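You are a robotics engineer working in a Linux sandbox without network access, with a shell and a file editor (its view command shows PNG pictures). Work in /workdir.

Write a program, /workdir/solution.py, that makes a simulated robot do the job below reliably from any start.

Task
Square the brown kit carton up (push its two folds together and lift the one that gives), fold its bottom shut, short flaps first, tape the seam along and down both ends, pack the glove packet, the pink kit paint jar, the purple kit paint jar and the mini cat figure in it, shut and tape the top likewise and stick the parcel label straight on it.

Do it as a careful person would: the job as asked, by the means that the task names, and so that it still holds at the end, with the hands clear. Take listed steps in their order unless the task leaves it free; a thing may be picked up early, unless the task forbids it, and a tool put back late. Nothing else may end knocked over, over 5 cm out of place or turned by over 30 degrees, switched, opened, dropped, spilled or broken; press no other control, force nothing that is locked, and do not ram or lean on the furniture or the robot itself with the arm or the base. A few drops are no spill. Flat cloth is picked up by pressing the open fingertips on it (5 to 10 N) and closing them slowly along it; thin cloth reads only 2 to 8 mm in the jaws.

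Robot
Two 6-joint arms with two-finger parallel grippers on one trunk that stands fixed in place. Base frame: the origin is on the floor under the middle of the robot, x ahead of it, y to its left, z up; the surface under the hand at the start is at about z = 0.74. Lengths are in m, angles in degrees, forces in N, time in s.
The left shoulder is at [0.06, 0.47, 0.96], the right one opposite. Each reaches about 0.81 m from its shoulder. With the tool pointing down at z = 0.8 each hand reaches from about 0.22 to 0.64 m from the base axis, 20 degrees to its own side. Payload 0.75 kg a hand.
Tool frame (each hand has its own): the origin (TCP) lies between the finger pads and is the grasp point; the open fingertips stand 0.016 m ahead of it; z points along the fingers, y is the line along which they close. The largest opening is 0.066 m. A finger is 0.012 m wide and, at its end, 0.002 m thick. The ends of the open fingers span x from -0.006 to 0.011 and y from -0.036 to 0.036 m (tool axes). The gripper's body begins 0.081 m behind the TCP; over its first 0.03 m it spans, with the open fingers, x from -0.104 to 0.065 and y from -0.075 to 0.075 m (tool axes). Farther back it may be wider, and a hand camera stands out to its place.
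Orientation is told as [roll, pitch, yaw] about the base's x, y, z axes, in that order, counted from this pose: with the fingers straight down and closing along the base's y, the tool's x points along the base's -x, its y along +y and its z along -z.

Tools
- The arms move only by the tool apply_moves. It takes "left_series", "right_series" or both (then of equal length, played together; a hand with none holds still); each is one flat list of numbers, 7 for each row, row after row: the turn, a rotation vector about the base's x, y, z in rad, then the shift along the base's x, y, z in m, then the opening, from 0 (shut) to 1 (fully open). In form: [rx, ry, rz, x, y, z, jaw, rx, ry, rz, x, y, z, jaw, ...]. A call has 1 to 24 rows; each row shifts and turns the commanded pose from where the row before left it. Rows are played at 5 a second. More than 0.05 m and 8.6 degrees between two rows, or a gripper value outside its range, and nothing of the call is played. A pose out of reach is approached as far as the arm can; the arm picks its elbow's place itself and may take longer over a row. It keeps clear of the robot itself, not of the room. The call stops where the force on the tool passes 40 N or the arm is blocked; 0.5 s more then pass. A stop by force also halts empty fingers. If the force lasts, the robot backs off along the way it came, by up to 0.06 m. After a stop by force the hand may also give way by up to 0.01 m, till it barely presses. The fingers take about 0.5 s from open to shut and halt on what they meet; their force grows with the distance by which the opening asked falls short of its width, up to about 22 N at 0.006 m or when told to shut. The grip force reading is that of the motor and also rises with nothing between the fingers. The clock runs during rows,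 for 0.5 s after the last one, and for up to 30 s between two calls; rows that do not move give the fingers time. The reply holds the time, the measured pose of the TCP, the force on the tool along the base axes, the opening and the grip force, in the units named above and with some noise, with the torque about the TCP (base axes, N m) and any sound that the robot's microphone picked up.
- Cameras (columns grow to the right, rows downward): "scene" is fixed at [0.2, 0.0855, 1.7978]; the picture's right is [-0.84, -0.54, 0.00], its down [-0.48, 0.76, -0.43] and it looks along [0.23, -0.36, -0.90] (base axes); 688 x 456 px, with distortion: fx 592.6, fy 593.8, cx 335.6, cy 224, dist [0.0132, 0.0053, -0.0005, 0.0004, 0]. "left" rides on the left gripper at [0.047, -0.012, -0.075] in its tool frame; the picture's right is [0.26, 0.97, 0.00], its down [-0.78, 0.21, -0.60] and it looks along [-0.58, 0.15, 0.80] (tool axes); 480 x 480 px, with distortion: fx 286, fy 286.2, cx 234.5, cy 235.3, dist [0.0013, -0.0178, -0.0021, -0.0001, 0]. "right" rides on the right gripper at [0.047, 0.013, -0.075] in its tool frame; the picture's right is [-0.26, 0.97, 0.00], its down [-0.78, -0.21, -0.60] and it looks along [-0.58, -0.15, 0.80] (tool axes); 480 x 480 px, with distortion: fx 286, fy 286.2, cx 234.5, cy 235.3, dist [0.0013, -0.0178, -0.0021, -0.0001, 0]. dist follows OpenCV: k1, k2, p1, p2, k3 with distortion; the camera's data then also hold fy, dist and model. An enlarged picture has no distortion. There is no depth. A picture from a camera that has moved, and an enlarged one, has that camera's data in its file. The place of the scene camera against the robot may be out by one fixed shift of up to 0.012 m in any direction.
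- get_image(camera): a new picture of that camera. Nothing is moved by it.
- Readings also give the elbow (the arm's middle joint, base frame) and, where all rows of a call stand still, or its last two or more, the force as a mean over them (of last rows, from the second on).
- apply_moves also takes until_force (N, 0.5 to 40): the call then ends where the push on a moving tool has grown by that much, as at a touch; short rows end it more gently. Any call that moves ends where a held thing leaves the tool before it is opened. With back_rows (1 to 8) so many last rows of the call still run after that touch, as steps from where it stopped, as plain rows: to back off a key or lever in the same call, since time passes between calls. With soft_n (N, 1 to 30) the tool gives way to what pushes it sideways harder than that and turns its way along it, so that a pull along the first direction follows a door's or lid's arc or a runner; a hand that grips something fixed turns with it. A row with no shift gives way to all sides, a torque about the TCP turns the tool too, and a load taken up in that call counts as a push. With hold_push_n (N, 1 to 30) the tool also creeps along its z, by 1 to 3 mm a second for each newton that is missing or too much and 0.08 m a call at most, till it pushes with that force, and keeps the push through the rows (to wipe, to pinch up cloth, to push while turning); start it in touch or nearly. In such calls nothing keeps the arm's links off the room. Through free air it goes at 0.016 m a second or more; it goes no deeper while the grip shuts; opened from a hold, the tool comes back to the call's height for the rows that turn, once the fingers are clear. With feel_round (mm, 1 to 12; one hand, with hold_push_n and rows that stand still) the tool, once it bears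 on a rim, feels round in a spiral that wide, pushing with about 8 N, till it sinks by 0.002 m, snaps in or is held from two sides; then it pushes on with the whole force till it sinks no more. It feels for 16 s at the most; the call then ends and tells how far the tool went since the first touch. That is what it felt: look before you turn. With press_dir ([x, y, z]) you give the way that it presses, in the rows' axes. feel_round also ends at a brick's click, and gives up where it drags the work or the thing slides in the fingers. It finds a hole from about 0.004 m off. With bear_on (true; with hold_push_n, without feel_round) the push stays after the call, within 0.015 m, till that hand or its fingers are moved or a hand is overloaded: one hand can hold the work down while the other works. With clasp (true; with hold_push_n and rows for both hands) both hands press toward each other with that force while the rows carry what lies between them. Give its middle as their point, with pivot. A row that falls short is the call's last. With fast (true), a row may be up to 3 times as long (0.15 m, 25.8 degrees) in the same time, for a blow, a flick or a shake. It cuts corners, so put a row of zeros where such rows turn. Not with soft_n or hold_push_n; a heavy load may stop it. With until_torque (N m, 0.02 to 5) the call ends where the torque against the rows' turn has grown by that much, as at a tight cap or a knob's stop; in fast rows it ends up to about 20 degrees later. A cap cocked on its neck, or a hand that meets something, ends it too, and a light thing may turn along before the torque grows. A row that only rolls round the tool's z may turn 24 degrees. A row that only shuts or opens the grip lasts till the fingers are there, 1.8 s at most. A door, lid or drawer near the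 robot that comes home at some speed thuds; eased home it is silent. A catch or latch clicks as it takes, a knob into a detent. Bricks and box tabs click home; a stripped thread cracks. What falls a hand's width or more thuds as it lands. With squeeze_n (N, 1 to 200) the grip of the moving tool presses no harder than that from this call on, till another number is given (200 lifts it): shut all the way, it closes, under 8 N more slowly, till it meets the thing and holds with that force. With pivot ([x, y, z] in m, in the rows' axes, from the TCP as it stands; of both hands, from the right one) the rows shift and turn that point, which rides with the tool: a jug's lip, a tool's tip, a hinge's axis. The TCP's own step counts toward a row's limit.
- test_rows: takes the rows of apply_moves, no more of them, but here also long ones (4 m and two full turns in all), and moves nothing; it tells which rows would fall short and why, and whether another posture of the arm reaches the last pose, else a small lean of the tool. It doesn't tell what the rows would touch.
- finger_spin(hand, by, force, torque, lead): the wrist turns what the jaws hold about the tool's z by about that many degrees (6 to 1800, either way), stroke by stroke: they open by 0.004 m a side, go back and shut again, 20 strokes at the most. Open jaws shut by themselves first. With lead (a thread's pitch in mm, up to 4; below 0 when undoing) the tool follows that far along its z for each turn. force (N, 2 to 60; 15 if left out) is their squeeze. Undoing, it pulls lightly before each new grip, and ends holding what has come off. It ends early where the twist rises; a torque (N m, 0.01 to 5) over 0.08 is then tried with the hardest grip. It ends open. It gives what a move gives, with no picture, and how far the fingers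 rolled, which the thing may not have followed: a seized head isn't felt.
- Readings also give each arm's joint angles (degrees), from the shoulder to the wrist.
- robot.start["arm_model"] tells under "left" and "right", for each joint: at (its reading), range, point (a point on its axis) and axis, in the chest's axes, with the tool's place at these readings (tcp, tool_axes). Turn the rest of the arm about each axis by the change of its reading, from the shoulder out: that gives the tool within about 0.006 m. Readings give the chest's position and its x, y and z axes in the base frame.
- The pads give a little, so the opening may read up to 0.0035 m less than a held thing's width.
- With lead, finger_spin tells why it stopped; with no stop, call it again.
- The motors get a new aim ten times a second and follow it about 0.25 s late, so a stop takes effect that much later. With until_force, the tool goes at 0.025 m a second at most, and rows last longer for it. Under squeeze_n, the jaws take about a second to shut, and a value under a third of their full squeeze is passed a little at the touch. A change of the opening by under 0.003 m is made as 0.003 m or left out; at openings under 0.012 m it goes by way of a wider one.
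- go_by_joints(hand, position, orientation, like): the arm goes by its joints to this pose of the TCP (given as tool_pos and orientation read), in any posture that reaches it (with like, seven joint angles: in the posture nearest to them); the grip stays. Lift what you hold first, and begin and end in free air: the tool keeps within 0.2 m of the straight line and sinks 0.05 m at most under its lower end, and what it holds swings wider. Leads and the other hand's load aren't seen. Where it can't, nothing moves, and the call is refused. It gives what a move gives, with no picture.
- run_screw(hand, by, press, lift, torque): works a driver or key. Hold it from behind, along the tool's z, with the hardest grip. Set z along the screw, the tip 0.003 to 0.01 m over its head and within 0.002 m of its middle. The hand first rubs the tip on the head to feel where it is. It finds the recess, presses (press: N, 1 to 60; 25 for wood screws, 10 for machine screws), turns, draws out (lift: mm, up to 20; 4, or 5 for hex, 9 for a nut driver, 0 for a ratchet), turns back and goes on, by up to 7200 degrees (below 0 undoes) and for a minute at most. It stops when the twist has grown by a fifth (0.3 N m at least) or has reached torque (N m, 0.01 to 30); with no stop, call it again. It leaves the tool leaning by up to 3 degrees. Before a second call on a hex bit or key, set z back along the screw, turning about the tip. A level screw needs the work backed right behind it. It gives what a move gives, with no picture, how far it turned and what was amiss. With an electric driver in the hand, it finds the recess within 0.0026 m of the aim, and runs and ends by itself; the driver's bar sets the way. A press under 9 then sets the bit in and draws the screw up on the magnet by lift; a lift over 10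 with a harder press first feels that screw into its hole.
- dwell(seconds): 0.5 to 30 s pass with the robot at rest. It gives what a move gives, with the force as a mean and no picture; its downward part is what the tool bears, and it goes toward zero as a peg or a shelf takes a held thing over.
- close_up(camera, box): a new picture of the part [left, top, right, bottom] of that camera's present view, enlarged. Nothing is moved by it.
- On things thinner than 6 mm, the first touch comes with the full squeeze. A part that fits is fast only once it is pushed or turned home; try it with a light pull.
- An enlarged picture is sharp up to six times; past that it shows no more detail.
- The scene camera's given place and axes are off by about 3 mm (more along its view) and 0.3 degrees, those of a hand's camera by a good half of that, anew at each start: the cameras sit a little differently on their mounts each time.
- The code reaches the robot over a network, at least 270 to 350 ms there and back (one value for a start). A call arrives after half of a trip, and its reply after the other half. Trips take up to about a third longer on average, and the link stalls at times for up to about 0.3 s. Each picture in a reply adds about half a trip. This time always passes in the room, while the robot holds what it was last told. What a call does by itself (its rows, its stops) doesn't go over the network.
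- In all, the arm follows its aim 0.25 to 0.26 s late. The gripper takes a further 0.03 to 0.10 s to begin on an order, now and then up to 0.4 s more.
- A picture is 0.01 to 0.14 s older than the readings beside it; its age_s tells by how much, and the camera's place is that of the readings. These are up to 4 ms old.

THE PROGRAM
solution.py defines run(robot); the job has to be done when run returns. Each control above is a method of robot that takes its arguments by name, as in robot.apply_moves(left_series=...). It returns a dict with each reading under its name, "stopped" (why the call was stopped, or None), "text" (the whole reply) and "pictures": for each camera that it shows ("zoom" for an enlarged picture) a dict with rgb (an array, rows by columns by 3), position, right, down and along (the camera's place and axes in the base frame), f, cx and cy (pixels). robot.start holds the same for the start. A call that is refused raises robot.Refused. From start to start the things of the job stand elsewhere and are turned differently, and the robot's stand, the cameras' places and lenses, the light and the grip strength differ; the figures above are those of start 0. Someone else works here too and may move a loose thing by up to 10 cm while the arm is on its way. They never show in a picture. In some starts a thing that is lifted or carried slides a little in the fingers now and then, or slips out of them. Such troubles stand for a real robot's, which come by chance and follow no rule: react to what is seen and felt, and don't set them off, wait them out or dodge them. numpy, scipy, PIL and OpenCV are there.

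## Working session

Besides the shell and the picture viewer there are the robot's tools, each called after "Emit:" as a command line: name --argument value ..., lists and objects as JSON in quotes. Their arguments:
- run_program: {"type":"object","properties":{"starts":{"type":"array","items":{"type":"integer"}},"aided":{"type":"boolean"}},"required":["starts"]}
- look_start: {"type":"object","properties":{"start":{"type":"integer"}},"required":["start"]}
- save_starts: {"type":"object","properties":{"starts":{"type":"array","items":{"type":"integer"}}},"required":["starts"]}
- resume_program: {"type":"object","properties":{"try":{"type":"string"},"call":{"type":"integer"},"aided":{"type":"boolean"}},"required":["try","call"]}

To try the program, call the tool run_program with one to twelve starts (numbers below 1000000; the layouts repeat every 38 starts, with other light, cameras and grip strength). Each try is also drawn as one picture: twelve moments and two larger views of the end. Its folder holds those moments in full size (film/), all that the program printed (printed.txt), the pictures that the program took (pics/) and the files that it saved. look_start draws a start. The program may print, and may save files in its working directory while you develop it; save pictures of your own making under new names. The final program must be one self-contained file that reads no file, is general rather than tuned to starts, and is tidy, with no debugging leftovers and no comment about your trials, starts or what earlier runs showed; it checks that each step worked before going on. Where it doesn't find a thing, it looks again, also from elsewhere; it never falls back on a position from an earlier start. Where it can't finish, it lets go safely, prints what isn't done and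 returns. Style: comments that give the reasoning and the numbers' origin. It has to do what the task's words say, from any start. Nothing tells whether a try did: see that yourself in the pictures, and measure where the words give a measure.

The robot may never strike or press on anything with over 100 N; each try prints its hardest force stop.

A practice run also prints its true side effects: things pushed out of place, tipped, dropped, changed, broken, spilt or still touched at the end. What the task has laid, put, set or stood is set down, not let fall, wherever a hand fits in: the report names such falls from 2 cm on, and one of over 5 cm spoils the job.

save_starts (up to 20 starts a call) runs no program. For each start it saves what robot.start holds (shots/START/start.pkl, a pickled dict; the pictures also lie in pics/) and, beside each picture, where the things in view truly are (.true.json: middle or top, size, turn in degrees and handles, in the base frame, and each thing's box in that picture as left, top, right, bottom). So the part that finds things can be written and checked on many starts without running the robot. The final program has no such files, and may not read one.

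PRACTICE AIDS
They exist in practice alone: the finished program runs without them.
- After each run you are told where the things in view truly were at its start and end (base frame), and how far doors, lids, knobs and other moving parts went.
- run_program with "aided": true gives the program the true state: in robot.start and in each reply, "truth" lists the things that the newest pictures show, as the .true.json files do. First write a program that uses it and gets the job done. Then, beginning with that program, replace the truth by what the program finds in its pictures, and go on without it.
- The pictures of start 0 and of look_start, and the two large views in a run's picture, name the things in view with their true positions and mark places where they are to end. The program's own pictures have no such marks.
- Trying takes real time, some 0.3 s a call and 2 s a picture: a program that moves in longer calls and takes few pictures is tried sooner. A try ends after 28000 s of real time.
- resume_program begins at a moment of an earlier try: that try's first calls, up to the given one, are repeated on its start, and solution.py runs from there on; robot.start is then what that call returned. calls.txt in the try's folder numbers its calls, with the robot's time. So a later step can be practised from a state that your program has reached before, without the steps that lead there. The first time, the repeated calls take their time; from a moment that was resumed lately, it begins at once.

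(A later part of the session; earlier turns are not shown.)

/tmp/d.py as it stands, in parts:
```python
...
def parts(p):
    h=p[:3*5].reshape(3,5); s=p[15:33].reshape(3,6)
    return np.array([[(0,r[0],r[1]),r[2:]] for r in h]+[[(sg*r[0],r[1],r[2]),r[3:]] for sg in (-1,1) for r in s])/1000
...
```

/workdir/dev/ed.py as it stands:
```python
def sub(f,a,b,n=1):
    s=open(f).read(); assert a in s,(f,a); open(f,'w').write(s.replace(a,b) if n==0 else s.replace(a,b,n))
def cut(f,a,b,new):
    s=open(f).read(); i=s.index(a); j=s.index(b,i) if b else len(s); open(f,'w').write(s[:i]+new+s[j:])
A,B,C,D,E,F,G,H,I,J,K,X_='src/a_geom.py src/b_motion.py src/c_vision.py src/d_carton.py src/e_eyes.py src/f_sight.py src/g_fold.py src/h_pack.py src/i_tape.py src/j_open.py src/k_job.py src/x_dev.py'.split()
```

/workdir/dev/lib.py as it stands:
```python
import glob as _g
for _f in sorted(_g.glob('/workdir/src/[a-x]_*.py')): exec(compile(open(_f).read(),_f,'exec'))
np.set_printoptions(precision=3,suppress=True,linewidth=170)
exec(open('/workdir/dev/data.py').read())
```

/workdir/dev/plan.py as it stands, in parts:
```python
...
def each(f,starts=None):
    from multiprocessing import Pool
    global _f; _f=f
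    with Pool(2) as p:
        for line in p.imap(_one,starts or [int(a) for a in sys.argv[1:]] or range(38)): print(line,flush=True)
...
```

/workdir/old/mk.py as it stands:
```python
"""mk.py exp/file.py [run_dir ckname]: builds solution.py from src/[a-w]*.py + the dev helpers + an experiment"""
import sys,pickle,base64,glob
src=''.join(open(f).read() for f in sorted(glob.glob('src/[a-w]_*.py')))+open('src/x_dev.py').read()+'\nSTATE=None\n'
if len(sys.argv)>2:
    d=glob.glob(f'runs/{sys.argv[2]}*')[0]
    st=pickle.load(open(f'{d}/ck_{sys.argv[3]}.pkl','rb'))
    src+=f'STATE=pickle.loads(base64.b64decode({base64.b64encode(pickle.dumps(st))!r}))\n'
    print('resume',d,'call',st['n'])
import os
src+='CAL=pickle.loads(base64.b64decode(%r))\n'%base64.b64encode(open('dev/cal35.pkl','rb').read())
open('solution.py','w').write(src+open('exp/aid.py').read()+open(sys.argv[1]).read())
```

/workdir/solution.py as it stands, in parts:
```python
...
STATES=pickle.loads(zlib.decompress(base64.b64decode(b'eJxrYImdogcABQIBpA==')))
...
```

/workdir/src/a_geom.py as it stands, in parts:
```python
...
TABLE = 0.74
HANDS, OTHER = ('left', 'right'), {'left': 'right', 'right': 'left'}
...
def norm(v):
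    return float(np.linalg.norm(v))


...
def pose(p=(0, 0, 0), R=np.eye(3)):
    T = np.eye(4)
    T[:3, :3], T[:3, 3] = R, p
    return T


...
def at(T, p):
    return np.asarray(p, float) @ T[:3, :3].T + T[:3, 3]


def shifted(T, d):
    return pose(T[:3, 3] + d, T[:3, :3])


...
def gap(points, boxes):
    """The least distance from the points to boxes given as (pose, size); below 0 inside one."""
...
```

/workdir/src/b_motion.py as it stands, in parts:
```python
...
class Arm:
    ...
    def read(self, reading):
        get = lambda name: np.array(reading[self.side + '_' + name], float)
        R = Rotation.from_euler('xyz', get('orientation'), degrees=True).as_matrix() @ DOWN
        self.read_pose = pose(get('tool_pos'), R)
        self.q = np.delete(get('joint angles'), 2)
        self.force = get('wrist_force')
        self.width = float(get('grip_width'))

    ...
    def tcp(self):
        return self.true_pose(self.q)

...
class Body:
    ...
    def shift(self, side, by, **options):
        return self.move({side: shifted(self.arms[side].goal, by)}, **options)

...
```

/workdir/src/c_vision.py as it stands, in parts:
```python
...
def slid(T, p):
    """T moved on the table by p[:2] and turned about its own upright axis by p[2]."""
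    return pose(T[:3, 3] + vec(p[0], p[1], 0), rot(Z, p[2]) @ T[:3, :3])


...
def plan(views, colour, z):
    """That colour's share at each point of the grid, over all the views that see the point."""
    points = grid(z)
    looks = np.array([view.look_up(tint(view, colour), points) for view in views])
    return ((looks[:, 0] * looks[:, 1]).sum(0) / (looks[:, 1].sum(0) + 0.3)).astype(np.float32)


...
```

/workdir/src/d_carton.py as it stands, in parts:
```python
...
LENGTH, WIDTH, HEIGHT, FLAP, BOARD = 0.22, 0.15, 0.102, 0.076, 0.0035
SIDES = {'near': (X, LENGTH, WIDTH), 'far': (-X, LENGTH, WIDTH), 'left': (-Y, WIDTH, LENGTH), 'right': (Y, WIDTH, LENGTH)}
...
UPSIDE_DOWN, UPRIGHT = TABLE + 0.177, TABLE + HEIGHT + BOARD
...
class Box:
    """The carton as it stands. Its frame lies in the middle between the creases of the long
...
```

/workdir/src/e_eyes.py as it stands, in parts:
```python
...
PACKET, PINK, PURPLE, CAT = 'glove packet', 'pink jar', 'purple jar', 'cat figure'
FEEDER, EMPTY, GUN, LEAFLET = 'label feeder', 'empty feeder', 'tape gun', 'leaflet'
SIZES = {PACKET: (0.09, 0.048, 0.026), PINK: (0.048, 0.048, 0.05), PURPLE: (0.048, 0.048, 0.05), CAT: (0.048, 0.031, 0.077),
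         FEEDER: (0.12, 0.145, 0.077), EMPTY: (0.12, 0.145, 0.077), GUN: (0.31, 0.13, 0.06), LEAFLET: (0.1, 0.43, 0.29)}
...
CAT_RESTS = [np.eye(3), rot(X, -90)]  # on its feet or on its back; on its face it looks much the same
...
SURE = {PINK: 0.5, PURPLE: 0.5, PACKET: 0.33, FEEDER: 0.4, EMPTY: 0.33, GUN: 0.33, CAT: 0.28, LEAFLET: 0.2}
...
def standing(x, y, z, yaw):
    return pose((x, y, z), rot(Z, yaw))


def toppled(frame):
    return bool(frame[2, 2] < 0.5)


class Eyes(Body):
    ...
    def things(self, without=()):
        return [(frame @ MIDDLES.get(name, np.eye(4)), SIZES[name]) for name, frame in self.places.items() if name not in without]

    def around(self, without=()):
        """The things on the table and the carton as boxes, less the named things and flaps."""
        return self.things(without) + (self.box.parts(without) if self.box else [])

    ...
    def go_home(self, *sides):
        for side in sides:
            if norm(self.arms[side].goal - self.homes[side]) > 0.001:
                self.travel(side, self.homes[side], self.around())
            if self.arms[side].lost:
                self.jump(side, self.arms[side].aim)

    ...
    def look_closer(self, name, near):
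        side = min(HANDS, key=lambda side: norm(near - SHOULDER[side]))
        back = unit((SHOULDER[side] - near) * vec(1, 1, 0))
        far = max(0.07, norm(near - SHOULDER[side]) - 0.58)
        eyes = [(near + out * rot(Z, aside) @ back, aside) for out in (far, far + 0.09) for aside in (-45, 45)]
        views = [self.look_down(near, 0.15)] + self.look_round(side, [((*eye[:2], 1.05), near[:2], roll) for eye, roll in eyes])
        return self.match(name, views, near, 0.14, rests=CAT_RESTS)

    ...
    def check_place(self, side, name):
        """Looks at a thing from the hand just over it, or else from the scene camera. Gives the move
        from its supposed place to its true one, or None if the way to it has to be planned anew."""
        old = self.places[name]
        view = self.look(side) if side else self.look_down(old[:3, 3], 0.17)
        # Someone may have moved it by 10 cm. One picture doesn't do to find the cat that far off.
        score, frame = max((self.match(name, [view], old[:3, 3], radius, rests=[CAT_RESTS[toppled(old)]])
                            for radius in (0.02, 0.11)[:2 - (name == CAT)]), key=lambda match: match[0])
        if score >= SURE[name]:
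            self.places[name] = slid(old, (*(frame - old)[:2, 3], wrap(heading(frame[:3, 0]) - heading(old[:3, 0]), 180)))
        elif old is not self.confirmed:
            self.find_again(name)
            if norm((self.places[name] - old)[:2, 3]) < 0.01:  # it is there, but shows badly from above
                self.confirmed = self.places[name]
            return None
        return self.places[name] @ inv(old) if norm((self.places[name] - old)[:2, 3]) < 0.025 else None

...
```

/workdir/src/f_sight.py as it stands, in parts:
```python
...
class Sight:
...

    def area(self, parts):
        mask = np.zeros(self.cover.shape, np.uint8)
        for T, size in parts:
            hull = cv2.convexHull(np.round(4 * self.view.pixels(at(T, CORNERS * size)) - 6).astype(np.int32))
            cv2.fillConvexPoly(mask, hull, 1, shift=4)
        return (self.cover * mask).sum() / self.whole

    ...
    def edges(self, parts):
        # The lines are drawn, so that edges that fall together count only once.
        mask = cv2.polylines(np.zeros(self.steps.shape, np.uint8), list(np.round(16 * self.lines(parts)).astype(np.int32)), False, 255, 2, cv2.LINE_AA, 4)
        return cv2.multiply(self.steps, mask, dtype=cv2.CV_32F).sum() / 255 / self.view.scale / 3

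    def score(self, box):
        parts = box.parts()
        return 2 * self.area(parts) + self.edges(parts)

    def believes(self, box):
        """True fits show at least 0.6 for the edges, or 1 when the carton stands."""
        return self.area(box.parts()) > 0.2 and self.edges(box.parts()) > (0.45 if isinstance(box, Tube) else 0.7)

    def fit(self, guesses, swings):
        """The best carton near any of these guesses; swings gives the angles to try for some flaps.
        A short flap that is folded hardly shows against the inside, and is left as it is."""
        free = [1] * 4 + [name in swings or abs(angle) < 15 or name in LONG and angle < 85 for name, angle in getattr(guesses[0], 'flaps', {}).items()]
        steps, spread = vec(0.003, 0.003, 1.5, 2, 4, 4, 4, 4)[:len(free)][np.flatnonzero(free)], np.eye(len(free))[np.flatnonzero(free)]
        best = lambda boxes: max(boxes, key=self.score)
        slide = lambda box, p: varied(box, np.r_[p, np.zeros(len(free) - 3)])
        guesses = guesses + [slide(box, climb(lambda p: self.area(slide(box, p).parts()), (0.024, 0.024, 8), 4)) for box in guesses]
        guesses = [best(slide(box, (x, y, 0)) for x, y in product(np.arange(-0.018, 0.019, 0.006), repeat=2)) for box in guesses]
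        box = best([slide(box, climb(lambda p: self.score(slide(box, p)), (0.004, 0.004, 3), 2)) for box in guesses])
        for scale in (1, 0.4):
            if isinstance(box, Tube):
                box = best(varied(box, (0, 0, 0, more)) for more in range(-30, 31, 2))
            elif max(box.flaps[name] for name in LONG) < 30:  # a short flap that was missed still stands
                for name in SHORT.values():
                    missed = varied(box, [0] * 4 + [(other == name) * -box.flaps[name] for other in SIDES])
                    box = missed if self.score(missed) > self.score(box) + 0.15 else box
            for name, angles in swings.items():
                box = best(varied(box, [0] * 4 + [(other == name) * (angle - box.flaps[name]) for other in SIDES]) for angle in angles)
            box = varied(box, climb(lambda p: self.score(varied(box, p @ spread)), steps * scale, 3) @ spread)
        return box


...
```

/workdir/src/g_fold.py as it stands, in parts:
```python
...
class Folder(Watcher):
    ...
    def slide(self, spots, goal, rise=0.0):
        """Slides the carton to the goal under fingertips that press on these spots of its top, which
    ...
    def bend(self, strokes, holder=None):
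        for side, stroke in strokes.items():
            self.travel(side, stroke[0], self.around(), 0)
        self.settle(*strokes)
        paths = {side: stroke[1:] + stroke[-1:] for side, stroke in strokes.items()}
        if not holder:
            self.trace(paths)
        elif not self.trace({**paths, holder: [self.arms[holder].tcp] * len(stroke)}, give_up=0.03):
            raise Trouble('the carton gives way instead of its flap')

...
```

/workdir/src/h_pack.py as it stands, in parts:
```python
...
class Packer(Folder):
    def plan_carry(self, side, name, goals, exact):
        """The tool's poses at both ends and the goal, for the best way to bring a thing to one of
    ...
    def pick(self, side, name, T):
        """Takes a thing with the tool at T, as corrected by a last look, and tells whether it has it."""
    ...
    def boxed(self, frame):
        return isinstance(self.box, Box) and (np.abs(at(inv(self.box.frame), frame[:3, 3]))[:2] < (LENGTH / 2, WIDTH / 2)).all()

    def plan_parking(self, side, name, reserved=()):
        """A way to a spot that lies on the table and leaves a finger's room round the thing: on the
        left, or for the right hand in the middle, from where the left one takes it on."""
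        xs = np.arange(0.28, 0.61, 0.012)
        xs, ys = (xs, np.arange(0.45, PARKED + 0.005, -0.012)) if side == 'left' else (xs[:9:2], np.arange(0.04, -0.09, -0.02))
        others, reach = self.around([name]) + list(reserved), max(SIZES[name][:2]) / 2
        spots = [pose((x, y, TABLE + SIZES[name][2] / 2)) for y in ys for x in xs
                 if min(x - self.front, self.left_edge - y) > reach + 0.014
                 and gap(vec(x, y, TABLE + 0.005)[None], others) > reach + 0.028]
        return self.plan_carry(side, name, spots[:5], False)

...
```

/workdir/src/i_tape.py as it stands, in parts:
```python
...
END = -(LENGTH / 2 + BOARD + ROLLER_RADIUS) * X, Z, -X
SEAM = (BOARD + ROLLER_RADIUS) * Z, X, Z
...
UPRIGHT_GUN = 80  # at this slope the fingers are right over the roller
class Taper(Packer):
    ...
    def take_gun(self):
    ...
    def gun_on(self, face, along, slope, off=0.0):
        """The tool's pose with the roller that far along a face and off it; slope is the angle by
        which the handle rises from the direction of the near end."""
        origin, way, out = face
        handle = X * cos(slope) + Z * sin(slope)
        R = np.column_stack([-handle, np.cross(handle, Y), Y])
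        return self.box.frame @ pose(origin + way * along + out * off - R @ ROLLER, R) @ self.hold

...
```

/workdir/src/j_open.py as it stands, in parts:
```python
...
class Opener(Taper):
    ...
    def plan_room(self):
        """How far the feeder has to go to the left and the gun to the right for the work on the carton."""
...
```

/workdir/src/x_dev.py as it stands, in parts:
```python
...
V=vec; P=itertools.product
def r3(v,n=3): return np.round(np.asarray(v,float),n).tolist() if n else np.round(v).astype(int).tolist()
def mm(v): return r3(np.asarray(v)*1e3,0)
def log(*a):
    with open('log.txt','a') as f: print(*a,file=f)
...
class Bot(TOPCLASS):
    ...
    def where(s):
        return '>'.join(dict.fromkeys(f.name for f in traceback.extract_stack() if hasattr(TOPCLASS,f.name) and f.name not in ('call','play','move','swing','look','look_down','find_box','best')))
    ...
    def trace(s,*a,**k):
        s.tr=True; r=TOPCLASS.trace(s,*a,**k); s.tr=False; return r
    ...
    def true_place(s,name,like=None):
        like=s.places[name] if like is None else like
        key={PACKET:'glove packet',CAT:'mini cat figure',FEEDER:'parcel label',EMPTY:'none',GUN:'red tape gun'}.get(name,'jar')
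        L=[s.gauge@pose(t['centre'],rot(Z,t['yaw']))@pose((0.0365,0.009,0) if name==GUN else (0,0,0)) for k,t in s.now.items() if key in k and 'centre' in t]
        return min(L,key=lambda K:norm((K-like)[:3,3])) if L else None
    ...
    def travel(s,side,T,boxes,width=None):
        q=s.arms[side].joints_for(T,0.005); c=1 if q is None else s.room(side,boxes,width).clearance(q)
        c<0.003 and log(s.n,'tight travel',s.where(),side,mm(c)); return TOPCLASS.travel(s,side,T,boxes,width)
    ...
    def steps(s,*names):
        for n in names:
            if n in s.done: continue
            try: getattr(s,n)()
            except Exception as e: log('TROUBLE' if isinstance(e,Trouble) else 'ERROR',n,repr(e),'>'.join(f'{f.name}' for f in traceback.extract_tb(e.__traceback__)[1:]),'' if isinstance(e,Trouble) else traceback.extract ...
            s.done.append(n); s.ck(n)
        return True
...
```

View /workdir/v/a.png

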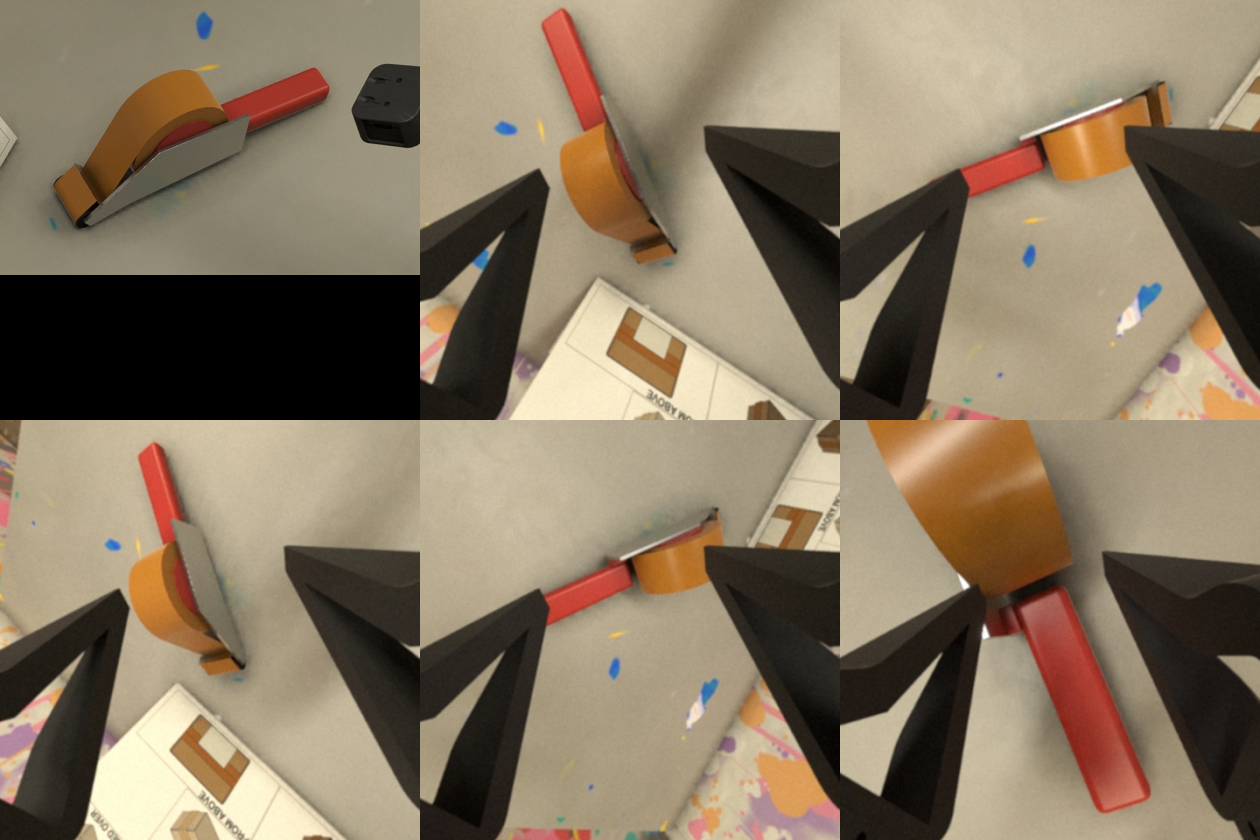

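```bash
cd /workdir && cat > /tmp/e.py <<'E'
exec(open('dev/ed.py').read())
sub(F,'''    def area(self, parts):
        mask = np.zeros(self.cover.shape, np.uint8)
        for T, size in parts:''','''    def area(self, box):
        mask = np.zeros(self.cover.shape, np.uint8)
        floor = [(box.frame @ pose(-HEIGHT * Z), (LENGTH, WIDTH, 0))] if abs(box.frame[2, 3] - UPRIGHT) < 0.02 else []
        for T, size in box.parts() + floor:''')
sub(F,'''        parts = box.parts()
        return 2 * self.area(parts) + self.edges(parts)''','''        return 2 * self.area(box) + self.edges(box.parts())''')
sub(F,"return self.area(box.parts()) > 0.2 and","return self.area(box) > 0.2 and")
sub(F,"self.area(slide(box, p).parts())","self.area(slide(box, p))")
sub(E,"        if score >= SURE[name]:\n            self.places[name] = slid(","        if score >= SURE[name] * (1.25 if name == CAT else 1):  # a faint match of the cat may be 1 cm off\n            self.places[name] = slid(")
sub(G,'''        if not holder:
            self.trace(paths)
        elif not self.trace({**paths, holder: [self.arms[holder].tcp] * len(stroke)}, give_up=0.03):
''','''        # The arm that holds an upright flap is pushed off its aim by up to 35 mm; with one that hangs, by half that.
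        if not holder:
            self.trace(paths)
        elif not self.trace({**paths, holder: [self.arms[holder].tcp] * len(stroke)}, give_up=0.03 if self.box.flaps[holder] < -20 else 0.045):
''')
sub(H,'''        return self.plan_carry(side, name, spots[:5], False)''','''        if toppled(frame) and not self.boxed(frame):  # it may also be stood up where it lies
            spots.insert(4, pose((*frame[:2, 3], TABLE + SIZES[name][2] / 2)))
        return self.plan_carry(side, name, spots[:5], False)''')
sub(H,"        others, reach = self.around([name]) + list(reserved), max(SIZES[name][:2]) / 2","        frame, others, reach = self.places[name], self.around([name]) + list(reserved), max(SIZES[name][:2]) / 2")
E
python3 /tmp/e.py; cat > /tmp/q9.py <<'E'
exec(open('/workdir/dev/plan.py').read())
def f(b):
    out=[]
    rng=np.random.default_rng(b.start)
    for k in range(14):
        while True:
            p=V(rng.uniform(b.front+0.04,0.6),rng.uniform(-0.15,min(0.4,b.left_edge-0.04)),TABLE+0.0155)
            if gap(p[None],b.around([CAT]))>0.045: break
        b.places[CAT]=standing(*p,rng.uniform(0,360))@pose(R=CAT_RESTS[1])
        r=[h for h in HANDS if b.plan_parking(h,CAT)]; out.append(r[0][0] if r else f"-{mm(p[:2])}")
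    return ' '.join(out)
each(f)
E
OMP_NUM_THREADS=1 python3 /tmp/q9.py 30 0 5 15 20 24; cat exp/g4.py | head -30; cat dev/mk.py
```

```text
30  l r l -[561, -76] l l l -[318, 320] -[543, 282] l l l l l [0 calls 0 rows 2s]
0  -[537, 290] l -[509, -65] l -[599, 323] l l -[378, 39] l l l -[281, 45] l l [0 calls 0 rows 2s]
5  -[534, 294] -[591, 344] -[449, -1] l l l l l -[265, 363] l l l l -[580, 395] [0 calls 0 rows 2s]
15  l -[583, -140] l l r l l l l l l l l l [0 calls 0 rows 3s]
20  l l l l -[447, 190] l l -[489, 232] -[595, 9] l l l -[535, 58] l [0 calls 0 rows 2s]
24  -[526, 239] l l l l l l -[388, -54] -[457, -51] l l -[557, 254] -[411, -16] l [0 calls 0 rows 2s]
class B2(Bot):
    def play(s,tracks,jaws=None,rest=0,**o):
        if len(s.left.load) and 'travel' in s.where():
            for q in tracks['left']:
                Bot.play(s,{'left':[q]}); t=s.now.get('glove packet'); log(s.n,mm(s.left.tcp[:3,3]),mm(s.left.lag),f'{s.left.width*1e3:.0f}',mm(t['centre']),t['yaw'],t['tilt'])
            raise SystemExit
        return Bot.play(s,tracks,jaws,rest,**o)
def run(robot):
    b=B2(robot,STATES); b.play.__func__
    try: b.carry('left',PACKET,b.plan_parking('left',PACKET))
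    except SystemExit: pass
"""mk.py exp/file.py [run_dir ckname]...: builds solution.py from src/[a-w]*.py + the dev helpers + an experiment"""
import sys,pickle,base64,glob,zlib
src=''.join(open(f).read() for f in sorted(glob.glob('src/[a-x]_*.py'))); S=[]
for run,ck in zip(sys.argv[2::2],sys.argv[3::2]):
    for d in sorted(glob.glob(f'runs/{run}')+glob.glob(f'runs/{run}_*')):
        for f in glob.glob(f'{d}/ck_{ck}.pkl'):
            S.append(pickle.load(open(f,'rb'))); print('resume',d,'call',S[-1]['n'])
src+=f'STATES=pickle.loads(zlib.decompress(base64.b64decode({base64.b64encode(zlib.compress(pickle.dumps(S)))!r})))\n'
open('solution.py','w').write(src+open(sys.argv[1]).read())
```

```bash
cd /workdir && cat > exp/h1.py <<'E'
class B2(Bot):
    drop=None; watch=False
    def call(s,name,**k):
        if s.drop and name=='apply_moves' and s.drop[0]+'_series' in k and 'travel' in s.where():
            side,share=s.drop; r=np.reshape(k[side+'_series'],(-1,7)); i=int(share*len(r)); r[i:,6]=np.minimum(r[i:,6]*0+(s.arms[side].width+0.012)/0.066,1); s.arms[side].jaw=r[-1,6]
            k[side+'_series']=[float(x) for x in r.ravel()]; s.drop=None; s.dropped=(i,len(r))
        r=Bot.call(s,name,**k)
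        if s.watch and name=='apply_moves':
            t=s.now.get('mini cat figure'); t and s.right.tcp[1,3]>-0.3 and log(s.n,s.where()[-30:],'R',mm(s.right.tcp[:3,3]),r3(s.right.tcp[:3,2],2),f'w{s.right.width*1e3:.0f}',mm(at(s.gauge,V(*t['centre']))),t['yaw'],t['tilt'])
        return r
    def rest(s,name,near):
        s.go_home(*HANDS); s.call('get_image',camera='scene')
        key={PACKET:'glove packet',CAT:'mini cat figure',GUN:'red tape gun'}.get(name,'jar')
        L=[t for k,t in s.now.items() if key in k and 'centre' in t and (key!='jar' or norm(at(s.gauge,V(*t['centre']))[:2]-s.places[PINK if name==PURPLE else PURPLE][:2,3])>0.015)]
        if not L: log(s.n,'DROP',name,s.dropped,'unseen'); return None
        t=L[0]; c=at(s.gauge,V(*t['centre'])); log(s.n,'DROP',name,s.dropped,mm(c),t['yaw'],t['tilt'],'handles' in t and t['handles'] and mm(V(*t['handles'][0])-t['centre']))
        s.places[name]=standing(*c[:2],near,0)
        if t['tilt']>10: s.look_closer(name,c); return None
        return s.true_place(name)
def run(robot):
    b=B2(robot,STATES); b.steps('survey'); rng=np.random.default_rng(int(abs(robot.start['left_tool_pos'][0])*1e5))
    if b.plan_room()[0]>0.18:
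        b.watch=True; b.steps('make_room'); return
    for name in (PINK,PACKET,PURPLE):
        try:
            for k in range(2):
                z=TABLE+SIZES[name][2]/2
                spots=[pose((rng.uniform(0.3,0.5),rng.uniform(-0.05,0.3),z)) for _ in range(40)]
                spots=[K for K in spots if norm((K-b.places[name])[:2,3])>0.14 and gap(K[:3,3][None],b.things([name]))>0.05][:3]
                plan=b.plan_carry('left',name,spots,False)
                if not plan or not b.pick('left',name,plan[0]): break
                b.drop='left',rng.uniform(0.1,0.8); b.travel('left',shifted(plan[1],rng.uniform(0.06,0.15)*Z),b.around()); b.left.load=np.zeros((0,3)); b.shift('left',0.03*Z)
                K=b.rest(name,z)
                if K is None: break
                b.places[name]=K
        except Trouble as e: log('trouble',e); b.left.load=np.zeros((0,3)); b.places.setdefault(name,pose((0.4,0.5,0.76)))
    flat=b.box; box=Box(standing(0.36,-0.115,UPRIGHT,125)); box.flaps.update(dict.fromkeys(SIDES,90)); home=b.places[GUN]
    try:
        for k in range(5):
            b.box=flat; b.take_gun(); b.box=box; first=b.gun_on(END,-0.052,135,0.025); last=shifted(b.gun_on(SEAM,0.1,UPRIGHT_GUN),0.045*Z)
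            if k%3==2:
                b.drop='right',rng.uniform(0.2,0.9); b.travel('right',first,b.around())
            else:
                b.travel('right',first,b.around()); b.travel('right',last,b.around())
                b.drop='right',rng.uniform(0.15,0.8); b.travel('right',shifted(home@b.hold,0.07*Z),b.around())
            b.right.load=np.zeros((0,3)); b.gun_home=None; b.box=flat; b.shift('right',0.03*Z)
            K=b.rest(GUN,0.769)
            if K is None: break
            b.places[GUN]=K
    except Trouble as e: log('trouble',e)
E
python3 dev/mk.py exp/h1.py
```

```text
(no output)
```

Emit:
run_program --starts '[30,1,2,5,7,9,12,18,20,21,24,26]' --aided true

```text
start 30: the program ran to its end; ended at 296 s after 148 calls; force stops 0; side effects: none; picture: runs/119_start30/film.png
truly, at the start (base frame, m): brown kit carton middle [0.443, -0.301, 0.742], turned -104.0 degrees; glove packet middle [0.321, 0.128, 0.753], turned -11.0 degrees; brown kit carton inside top [0.4, -0.29, 0.818], turned -104.0 degrees; kit paint jar middle [0.33, -0.113, 0.765], turned -42.0 degrees; kit paint jar middle [0.531, 0.176, 0.765], turned -106.0 degrees; mini cat figure middle [0.515, -0.133, 0.778], turned -91.0 degrees; parcel label middle [0.474, 0.006, 0.815], turned -58.0 degrees; label feeder middle [0.496, 0.02, 0.777], turned -58.0 degrees; brown kit carton back wall middle [0.405, -0.446, 0.751], turned to 178.0 degrees (shut 90.0, open 0.0); brown kit carton left wall middle [0.452, -0.267, 0.748], turned to 2.0 degrees (shut 90.0, open 0.0); brown kit carton back bottom flap middle [0.319, -0.424, 0.751], turned to 0.0 degrees (shut 90.0, open 0.0); brown kit carton front bottom flap middle [0.357, -0.278, 0.742], turned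 to 0.0 degrees (shut 90.0, open 0.0); brown kit carton left bottom flap middle [0.369, -0.245, 0.748], turned to 0.0 degrees (shut 90.0, open 0.0); brown kit carton back top flap middle [0.491, -0.468, 0.751], turned to 0.0 degrees (shut 90.0, open 0.0); brown kit carton front top flap middle [0.529, -0.323, 0.742], turned to 0.0 degrees (shut 90.0, open 0.0); brown kit carton left top flap middle [0.534, -0.288, 0.748], turned to 0.0 degrees (shut 90.0, open 0.0)
truly, at the end (base frame, m): brown kit carton middle [0.443, -0.301, 0.742], turned -104.0 degrees; glove packet middle [0.337, 0.304, 0.753], turned -30.0 degrees; brown kit carton inside top [0.4, -0.29, 0.818], turned -104.0 degrees; kit paint jar middle [0.447, 0.332, 0.765], turned 98.0 degrees; kit paint jar middle [0.531, 0.176, 0.765], turned -106.0 degrees; mini cat figure middle [0.525, 0.325, 0.778], turned 4.0 degrees; parcel label middle [0.387, 0.186, 0.815], turned -62.0 degrees; label feeder middle [0.41, 0.198, 0.777], turned -62.0 degrees; brown kit carton back bottom flap middle [0.319, -0.424, 0.751], turned to 0.0 degrees (shut 90.0, open 0.0); brown kit carton back wall middle [0.405, -0.446, 0.751], turned to 178.0 degrees (shut 90.0, open 0.0); brown kit carton front bottom flap middle [0.357, -0.278, 0.742], turned to 0.0 degrees (shut 90.0, open 0.0); brown kit carton left bottom flap middle [0.369, -0.245, 0.748], turned to 0.0 degrees (shut 90.0, open 0.0); brown kit carton back top flap middle [0.491, -0.468, 0.751], turned to 0.0 degrees (shut 90.0, open 0.0); brown kit carton left wall middle [0.452, -0.267, 0.748], turned to 2.0 degrees (shut 90.0, open 0.0); brown kit carton front top flap middle [0.529, -0.323, 0.742], turned to 0.0 degrees (shut 90.0, open 0.0); brown kit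 carton left top flap middle [0.534, -0.288, 0.748], turned to 0.0 degrees (shut 90.0, open 0.0)
truly, parts that move: brown kit carton back wall turns from 90 (shut) to 0 (open) degrees: 178 at the start, 178 to 178 on the way, 178 at the end; brown kit carton left wall turns from 90 (shut) to 0 (open) degrees: 2 at the start, 2 to 2 on the way, 2 at the end; brown kit carton back bottom flap turns from 90 (shut) to 0 (open) degrees: 0 at the start, 0 to 0 on the way, 0 at the end; brown kit carton front bottom flap turns from 90 (shut) to 0 (open) degrees: 0 at the start, 0 to 0 on the way, 0 at the end; brown kit carton left bottom flap turns from 90 (shut) to 0 (open) degrees: 0 at the start, 0 to 0 on the way, 0 at the end; brown kit carton back top flap turns from 90 (shut) to 0 (open) degrees: 0 at the start, 0 to 0 on the way, 0 at the end; brown kit carton front top flap turns from 90 (shut) to 0 (open) degrees: 0 at the start, 0 to 0 on the way, 0 at the end; brown kit carton left top flap turns from 90 (shut) to 0 (open) degrees: 0 at the start, 0 to 0 on the way, 0 at the end

start 1: the program ran to its end; ended at 450 s after 200 calls; force stops 0; side effects: pk gloves was dropped, not set down; pk purple was dropped, not set down; glove packet was let fall 18 cm into its place; kit paint jar was let fall 12 cm into its place; picture: runs/119_start1/film.png
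truly, at the start (base frame, m): brown kit carton middle [0.492, -0.237, 0.742], turned -112.0 degrees; glove packet middle [0.354, 0.099, 0.753], turned 71.0 degrees; brown kit carton inside top [0.45, -0.22, 0.818], turned -112.0 degrees; kit paint jar middle [0.335, -0.077, 0.765], turned -112.0 degrees; kit paint jar middle [0.38, 0.191, 0.765], turned -3.0 degrees; mini cat figure middle [0.491, 0.069, 0.778], turned 104.0 degrees; parcel label middle [0.483, 0.2, 0.815], turned -108.0 degrees; brown kit carton back bottom flap middle [0.354, -0.343, 0.751], turned to 0.0 degrees (shut 90.0, open 0.0); brown kit carton front bottom flap middle [0.409, -0.204, 0.742], turned to 0.0 degrees (shut 90.0, open 0.0); brown kit carton left bottom flap middle [0.426, -0.173, 0.748], turned to 0.0 degrees (shut 90.0, open 0.0); label feeder middle [0.507, 0.192, 0.777], turned -108.0 degrees; brown kit carton back wall middle [0.437, -0.376, 0.751], turned to 178.0 degrees (shut 90.0, open 0.0); brown kit carton left wall middle [0.505, -0.204, 0.748], turned to 2.0 degrees (shut 90.0, open 0.0); brown kit carton back top flap middle [0.52, -0.409, 0.751], turned to 0.0 degrees (shut 90.0, open 0.0); brown kit carton left top flap middle [0.584, -0.235, 0.748], turned to 0.0 degrees (shut 90.0, open 0.0); brown kit carton front top flap middle [0.575, -0.269, 0.742], turned to 0.0 degrees (shut 90.0, open 0.0)
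truly, at the end (base frame, m): brown kit carton middle [0.492, -0.237, 0.742], turned -112.0 degrees; glove packet middle [0.477, 0.106, 0.764], turned 8.0 degrees; brown kit carton inside top [0.45, -0.22, 0.818], turned -112.0 degrees; kit paint jar middle [0.556, 0.064, 0.765], turned -142.0 degrees; kit paint jar middle [0.407, 0.113, 0.765], turned -19.0 degrees; mini cat figure middle [0.509, 0.08, 0.778], turned -129.0 degrees; parcel label middle [0.483, 0.2, 0.815], turned -108.0 degrees; brown kit carton right bottom flap middle [0.345, -0.377, 0.744], turned to -0.0 degrees (shut 90.0, open 0.0); brown kit carton back bottom flap middle [0.354, -0.343, 0.751], turned to 0.0 degrees (shut 90.0, open 0.0); brown kit carton back wall middle [0.437, -0.376, 0.751], turned to 178.0 degrees (shut 90.0, open 0.0); brown kit carton back top flap middle [0.52, -0.409, 0.751], turned to 0.0 degrees (shut 90.0, open 0.0); brown kit carton front bottom flap middle [0.409, -0.204, 0.742], turned to 0.0 degrees (shut 90.0, open 0.0); brown kit carton left bottom flap middle [0.426, -0.173, 0.748], turned to 0.0 degrees (shut 90.0, open 0.0); brown kit carton left wall middle [0.505, -0.204, 0.748], turned to 2.0 degrees (shut 90.0, open 0.0); label feeder middle [0.507, 0.192, 0.777], turned -108.0 degrees; brown kit carton front top flap middle [0.575, -0.269, 0.742], turned to 0.0 degrees (shut 90.0, open 0.0)
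truly, parts that move: brown kit carton back bottom flap turns from 90 (shut) to 0 (open) degrees: 0 at the start, 0 to 0 on the way, 0 at the end; brown kit carton front bottom flap turns from 90 (shut) to 0 (open) degrees: 0 at the start, 0 to 0 on the way, 0 at the end; brown kit carton left bottom flap turns from 90 (shut) to 0 (open) degrees: 0 at the start, 0 to 0 on the way, 0 at the end; brown kit carton back wall turns from 90 (shut) to 0 (open) degrees: 178 at the start, 178 to 178 on the way, 178 at the end; brown kit carton left wall turns from 90 (shut) to 0 (open) degrees: 2 at the start, 2 to 2 on the way, 2 at the end; brown kit carton back top flap turns from 90 (shut) to 0 (open) degrees: 0 at the start, 0 to 0 on the way, 0 at the end; brown kit carton left top flap turns from 90 (shut) to 0 (open) degrees: 0 at the start, 0 to 0 on the way, 0 at the end; brown kit carton front top flap turns from 90 (shut) to 0 (open) degrees: 0 at the start, 0 to 0 on the way, 0 at the end

start 2: the program ran to its end; ended at 275 s after 138 calls; force stops 0; side effects: pk gloves was dropped, not set down; pk pink was dropped, not set down; pk purple was dropped, not set down; glove packet was let fall 9 cm into its place; kit paint jar was let fall 7 cm into its place; kit paint jar was let fall 10 cm into its place; picture: runs/119_start2/film.png
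truly, at the start (base frame, m): brown kit carton middle [0.441, -0.138, 0.742], turned -67.0 degrees; glove packet middle [0.371, 0.073, 0.753], turned -167.0 degrees; brown kit carton inside top [0.4, -0.155, 0.818], turned -67.0 degrees; kit paint jar middle [0.451, 0.357, 0.765], turned 67.0 degrees; kit paint jar middle [0.526, 0.165, 0.765], turned 108.0 degrees; mini cat figure middle [0.541, 0.087, 0.778], turned 166.0 degrees; parcel label middle [0.653, 0.187, 0.815], turned -104.0 degrees; brown kit carton left bottom flap middle [0.349, -0.139, 0.748], turned to 0.0 degrees (shut 90.0, open 0.0); brown kit carton front bottom flap middle [0.359, -0.173, 0.742], turned to 0.0 degrees (shut 90.0, open 0.0); brown kit carton left wall middle [0.427, -0.106, 0.748], turned to 2.0 degrees (shut 90.0, open 0.0); brown kit carton back bottom flap middle [0.418, -0.311, 0.751], turned to 0.0 degrees (shut 90.0, open 0.0); brown kit carton left top flap middle [0.505, -0.072, 0.748], turned to 0.0 degrees (shut 90.0, open 0.0); brown kit carton front top flap middle [0.523, -0.103, 0.742], turned to 0.0 degrees (shut 90.0, open 0.0); brown kit carton back wall middle [0.5, -0.276, 0.751], turned to 178.0 degrees (shut 90.0, open 0.0); brown kit carton back top flap middle [0.582, -0.241, 0.751], turned to 0.0 degrees (shut 90.0, open 0.0); label feeder middle [0.678, 0.18, 0.777], turned -104.0 degrees
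truly, at the end (base frame, m): brown kit carton middle [0.441, -0.138, 0.742], turned -67.0 degrees; glove packet middle [0.395, 0.086, 0.753], turned 156.0 degrees; brown kit carton inside top [0.4, -0.156, 0.818], turned -67.0 degrees; kit paint jar middle [0.392, 0.184, 0.765], turned 66.0 degrees; mini cat figure middle [0.541, 0.087, 0.778], turned 166.0 degrees; parcel label middle [0.653, 0.187, 0.815], turned -104.0 degrees; brown kit carton back bottom flap middle [0.418, -0.311, 0.751], turned to -0.0 degrees (shut 90.0, open 0.0); red tape gun middle [0.441, -0.17, 0.8], turned 118.0 degrees; brown kit carton back wall middle [0.5, -0.276, 0.751], turned to 178.0 degrees (shut 90.0, open 0.0); brown kit carton front bottom flap middle [0.36, -0.173, 0.742], turned to 0.1 degrees (shut 90.0, open 0.0); brown kit carton left bottom flap middle [0.349, -0.139, 0.748], turned to 0.1 degrees (shut 90.0, open 0.0); brown kit carton back top flap middle [0.582, -0.241, 0.751], turned to -0.0 degrees (shut 90.0, open 0.0); brown kit carton left wall middle [0.427, -0.106, 0.748], turned to 2.0 degrees (shut 90.0, open 0.0)
truly, parts that move: brown kit carton left bottom flap turns from 90 (shut) to 0 (open) degrees: 0 at the start, 0 to 0.1 on the way, 0.1 at the end; brown kit carton front bottom flap turns from 90 (shut) to 0 (open) degrees: 0 at the start, 0 to 0.1 on the way, 0.1 at the end; brown kit carton left wall turns from 90 (shut) to 0 (open) degrees: 2 at the start, 2 to 2 on the way, 2 at the end; brown kit carton back bottom flap turns from 90 (shut) to 0 (open) degrees: 0 at the start, 0 to 0 on the way, -0 at the end; brown kit carton left top flap turns from 90 (shut) to 0 (open) degrees: 0 at the start, 0 to 0 on the way, 0 at the end; brown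 kit carton front top flap turns from 90 (shut) to 0 (open) degrees: 0 at the start, 0 to 0 on the way, 0 at the end; brown kit carton back wall turns from 90 (shut) to 0 (open) degrees: 178 at the start, 178 to 178 on the way, 178 at the end; brown kit carton back top flap turns from 90 (shut) to 0 (open) degrees: 0 at the start, 0 to 0 on the way, -0 at the end

start 5: the program ran to its end; ended at 326 s after 152 calls; force stops 0; side effects: pk pink was dropped, not set down; pk purple was dropped, not set down; kit paint jar was let fall 9 cm into its place; kit paint jar was let fall 6 cm into its place; picture: runs/119_start5/film.png
truly, at the start (base frame, m): brown kit carton middle [0.424, -0.156, 0.742], turned -90.0 degrees; glove packet middle [0.295, 0.053, 0.753], turned 60.0 degrees; brown kit carton inside top [0.379, -0.155, 0.818], turned -90.0 degrees; kit paint jar middle [0.433, 0.094, 0.765], turned -130.0 degrees; kit paint jar middle [0.581, -0.019, 0.765], turned 121.0 degrees; mini cat figure middle [0.489, 0.275, 0.778], turned 71.0 degrees; parcel label middle [0.6, 0.133, 0.815], turned -95.0 degrees; brown kit carton back bottom flap middle [0.335, -0.305, 0.751], turned to 0.0 degrees (shut 90.0, open 0.0); brown kit carton front bottom flap middle [0.335, -0.155, 0.742], turned to 0.0 degrees (shut 90.0, open 0.0); brown kit carton back wall middle [0.424, -0.305, 0.751], turned to 178.0 degrees (shut 90.0, open 0.0); brown kit carton left bottom flap middle [0.339, -0.12, 0.748], turned to 0.0 degrees (shut 90.0, open 0.0); brown kit carton left wall middle [0.424, -0.12, 0.748], turned to 2.0 degrees (shut 90.0, open 0.0); brown kit carton back top flap middle [0.512, -0.306, 0.751], turned to 0.0 degrees (shut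 90.0, open 0.0); brown kit carton front top flap middle [0.513, -0.156, 0.742], turned to 0.0 degrees (shut 90.0, open 0.0); brown kit carton left top flap middle [0.509, -0.121, 0.748], turned to 0.0 degrees (shut 90.0, open 0.0)
truly, at the end (base frame, m): brown kit carton middle [0.424, -0.161, 0.742], turned -91.0 degrees; glove packet middle [0.327, 0.099, 0.753], turned 114.0 degrees; brown kit carton inside top [0.38, -0.161, 0.819], turned -91.0 degrees; kit paint jar middle [0.376, 0.199, 0.765], turned -102.0 degrees; kit paint jar middle [0.531, 0.016, 0.765], turned 131.0 degrees; mini cat figure middle [0.489, 0.275, 0.778], turned 71.0 degrees; parcel label middle [0.6, 0.133, 0.815], turned -95.0 degrees; brown kit carton back bottom flap middle [0.332, -0.309, 0.751], turned to 0.2 degrees (shut 90.0, open 0.0); brown kit carton back wall middle [0.421, -0.311, 0.751], turned to 178.0 degrees (shut 90.0, open 0.0); brown kit carton back top flap middle [0.51, -0.313, 0.752], turned to -1.1 degrees (shut 90.0, open 0.0); brown kit carton front bottom flap middle [0.335, -0.16, 0.742], turned to 0.3 degrees (shut 90.0, open 0.0); brown kit carton left bottom flap middle [0.34, -0.125, 0.749], turned to -0.4 degrees (shut 90.0, open 0.0); brown kit carton left wall middle [0.425, -0.126, 0.748], turned to 2.0 degrees (shut 90.0, open 0.0); brown kit carton front top flap middle [0.513, -0.163, 0.742], turned to 0.1 degrees (shut 90.0, open 0.0)
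truly, parts that move: brown kit carton back bottom flap turns from 90 (shut) to 0 (open) degrees: 0 at the start, -0.1 to 0.2 on the way, 0.2 at the end; brown kit carton front bottom flap turns from 90 (shut) to 0 (open) degrees: 0 at the start, 0 to 0.3 on the way, 0.3 at the end; brown kit carton back wall turns from 90 (shut) to 0 (open) degrees: 178 at the start, 178 to 178 on the way, 178 at the end; brown kit carton left bottom flap turns from 90 (shut) to 0 (open) degrees: 0 at the start, -0.8 to 0.2 on the way, -0.4 at the end; brown kit carton left wall turns from 90 (shut) to 0 (open) degrees: 2 at the start, 2 to 2 on the way, 2 at the end; brown kit carton back top flap turns from 90 (shut) to 0 (open) degrees: 0 at the start, -1.3 to 0.3 on the way, -1.1 at the end; brown kit carton front top flap turns from 90 (shut) to 0 (open) degrees: 0 at the start, 0 to 0.1 on the way, 0.1 at the end; brown kit carton left top flap turns from 90 (shut) to 0 (open) degrees: 0 at the start, 0 to 0.3 on the way, 0.3 at the end

start 7: the program ran to its end; ended at 202 s after 95 calls; force stops 0; side effects: pk gloves was dropped, not set down; pk pink was dropped, not set down; glove packet was let fall 7 cm into its place; kit paint jar was let fall 11 cm into its place; picture: runs/119_start7/film.png
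truly, at the start (base frame, m): brown kit carton middle [0.417, -0.251, 0.742], turned -78.0 degrees; glove packet middle [0.494, -0.038, 0.753], turned 94.0 degrees; brown kit carton inside top [0.374, -0.26, 0.818], turned -78.0 degrees; kit paint jar middle [0.52, 0.164, 0.765], turned -27.0 degrees; kit paint jar middle [0.619, -0.094, 0.765], turned -123.0 degrees; mini cat figure middle [0.375, 0.024, 0.778], turned 122.0 degrees; parcel label middle [0.617, 0.068, 0.815], turned -84.0 degrees; brown kit carton left wall middle [0.41, -0.217, 0.748], turned to 2.0 degrees (shut 90.0, open 0.0); brown kit carton left bottom flap middle [0.327, -0.234, 0.748], turned to 0.0 degrees (shut 90.0, open 0.0); brown kit carton front bottom flap middle [0.33, -0.269, 0.742], turned to 0.0 degrees (shut 90.0, open 0.0); brown kit carton back wall middle [0.448, -0.398, 0.751], turned to 178.0 degrees (shut 90.0, open 0.0); brown kit carton back bottom flap middle [0.361, -0.416, 0.751], turned to 0.0 degrees (shut 90.0, open 0.0); brown kit carton left top flap middle [0.493, -0.199, 0.748], turned to 0.0 degrees (shut 90.0, open 0.0); brown kit carton front top flap middle [0.504, -0.233, 0.742], turned to 0.0 degrees (shut 90.0, open 0.0); brown kit carton back top flap middle [0.535, -0.38, 0.751], turned to 0.0 degrees (shut 90.0, open 0.0); red tape gun middle [0.487, -0.636, 0.769], turned -10.0 degrees
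truly, at the end (base frame, m): brown kit carton middle [0.418, -0.251, 0.742], turned -78.0 degrees; glove packet middle [0.458, 0.022, 0.753], turned 111.0 degrees; brown kit carton inside top [0.375, -0.26, 0.819], turned -78.0 degrees; kit paint jar middle [0.379, 0.171, 0.765], turned -21.0 degrees; kit paint jar middle [0.619, -0.094, 0.765], turned -123.0 degrees; mini cat figure middle [0.375, 0.024, 0.778], turned 122.0 degrees; parcel label middle [0.617, 0.068, 0.815], turned -84.0 degrees; brown kit carton back bottom flap middle [0.361, -0.416, 0.751], turned to 0.0 degrees (shut 90.0, open 0.0); brown kit carton front bottom flap middle [0.331, -0.269, 0.742], turned to 0.2 degrees (shut 90.0, open 0.0); brown kit carton back wall middle [0.448, -0.398, 0.751], turned to 178.0 degrees (shut 90.0, open 0.0); brown kit carton left bottom flap middle [0.328, -0.234, 0.749], turned to 0.0 degrees (shut 90.0, open 0.0); brown kit carton left wall middle [0.411, -0.217, 0.748], turned to 2.0 degrees (shut 90.0, open 0.0); brown kit carton back top flap middle [0.535, -0.38, 0.751], turned to -0.1 degrees (shut 90.0, open 0.0); brown kit carton front top flap middle [0.505, -0.233, 0.742], turned to 0.2 degrees (shut 90.0, open 0.0); brown kit carton left top flap middle [0.494, -0.2, 0.748], turned to 0.2 degrees (shut 90.0, open 0.0); red tape gun middle [0.531, -0.196, 0.779], turned 83.0 degrees
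truly, parts that move: brown kit carton left wall turns from 90 (shut) to 0 (open) degrees: 2 at the start, 2 to 2 on the way, 2 at the end; brown kit carton left bottom flap turns from 90 (shut) to 0 (open) degrees: 0 at the start, 0 to 0 on the way, 0 at the end; brown kit carton front bottom flap turns from 90 (shut) to 0 (open) degrees: 0 at the start, 0 to 0.2 on the way, 0.2 at the end; brown kit carton back wall turns from 90 (shut) to 0 (open) degrees: 178 at the start, 178 to 178 on the way, 178 at the end; brown kit carton back bottom flap turns from 90 (shut) to 0 (open) degrees: 0 at the start, 0 to 0 on the way, 0 at the end; brown kit carton left top flap turns from 90 (shut) to 0 (open) degrees: 0 at the start, 0 to 0.2 on the way, 0.2 at the end; brown kit carton front top flap turns from 90 (shut) to 0 (open) degrees: 0 at the start, 0 to 0.2 on the way, 0.2 at the end; brown kit carton back top flap turns from 90 (shut) to 0 (open) degrees: 0 at the start, -0.1 to 0 on the way, -0.1 at the end

start 9: the program ran to its end; ended at 297 s after 148 calls; force stops 0; side effects: pk pink was dropped, not set down; pk purple was dropped, not set down; kit paint jar was let fall 10 cm into its place; kit paint jar was let fall 10 cm into its place; picture: runs/119_start9/film.png
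truly, at the start (base frame, m): brown kit carton middle [0.443, -0.163, 0.742], turned -105.0 degrees; glove packet middle [0.293, 0.053, 0.753], turned -111.0 degrees; brown kit carton inside top [0.4, -0.151, 0.818], turned -105.0 degrees; kit paint jar middle [0.363, 0.148, 0.765], turned 179.0 degrees; kit paint jar middle [0.454, 0.163, 0.765], turned -75.0 degrees; mini cat figure middle [0.407, 0.045, 0.778], turned 51.0 degrees; parcel label middle [0.558, 0.132, 0.815], turned -62.0 degrees; brown kit carton front bottom flap middle [0.357, -0.14, 0.742], turned to 0.0 degrees (shut 90.0, open 0.0); brown kit carton left bottom flap middle [0.37, -0.107, 0.748], turned to 0.0 degrees (shut 90.0, open 0.0); brown kit carton left wall middle [0.452, -0.129, 0.748], turned to 2.0 degrees (shut 90.0, open 0.0); brown kit carton back bottom flap middle [0.318, -0.285, 0.751], turned to 0.0 degrees (shut 90.0, open 0.0); brown kit carton back wall middle [0.404, -0.308, 0.751], turned to 178.0 degrees (shut 90.0, open 0.0); brown kit carton left top flap middle [0.534, -0.151, 0.748], turned to 0.0 degrees (shut 90.0, open 0.0); brown kit carton front top flap middle [0.528, -0.186, 0.742], turned to 0.0 degrees (shut 90.0, open 0.0); brown kit carton back top flap middle [0.49, -0.331, 0.751], turned to 0.0 degrees (shut 90.0, open 0.0); label feeder middle [0.581, 0.144, 0.777], turned -62.0 degrees
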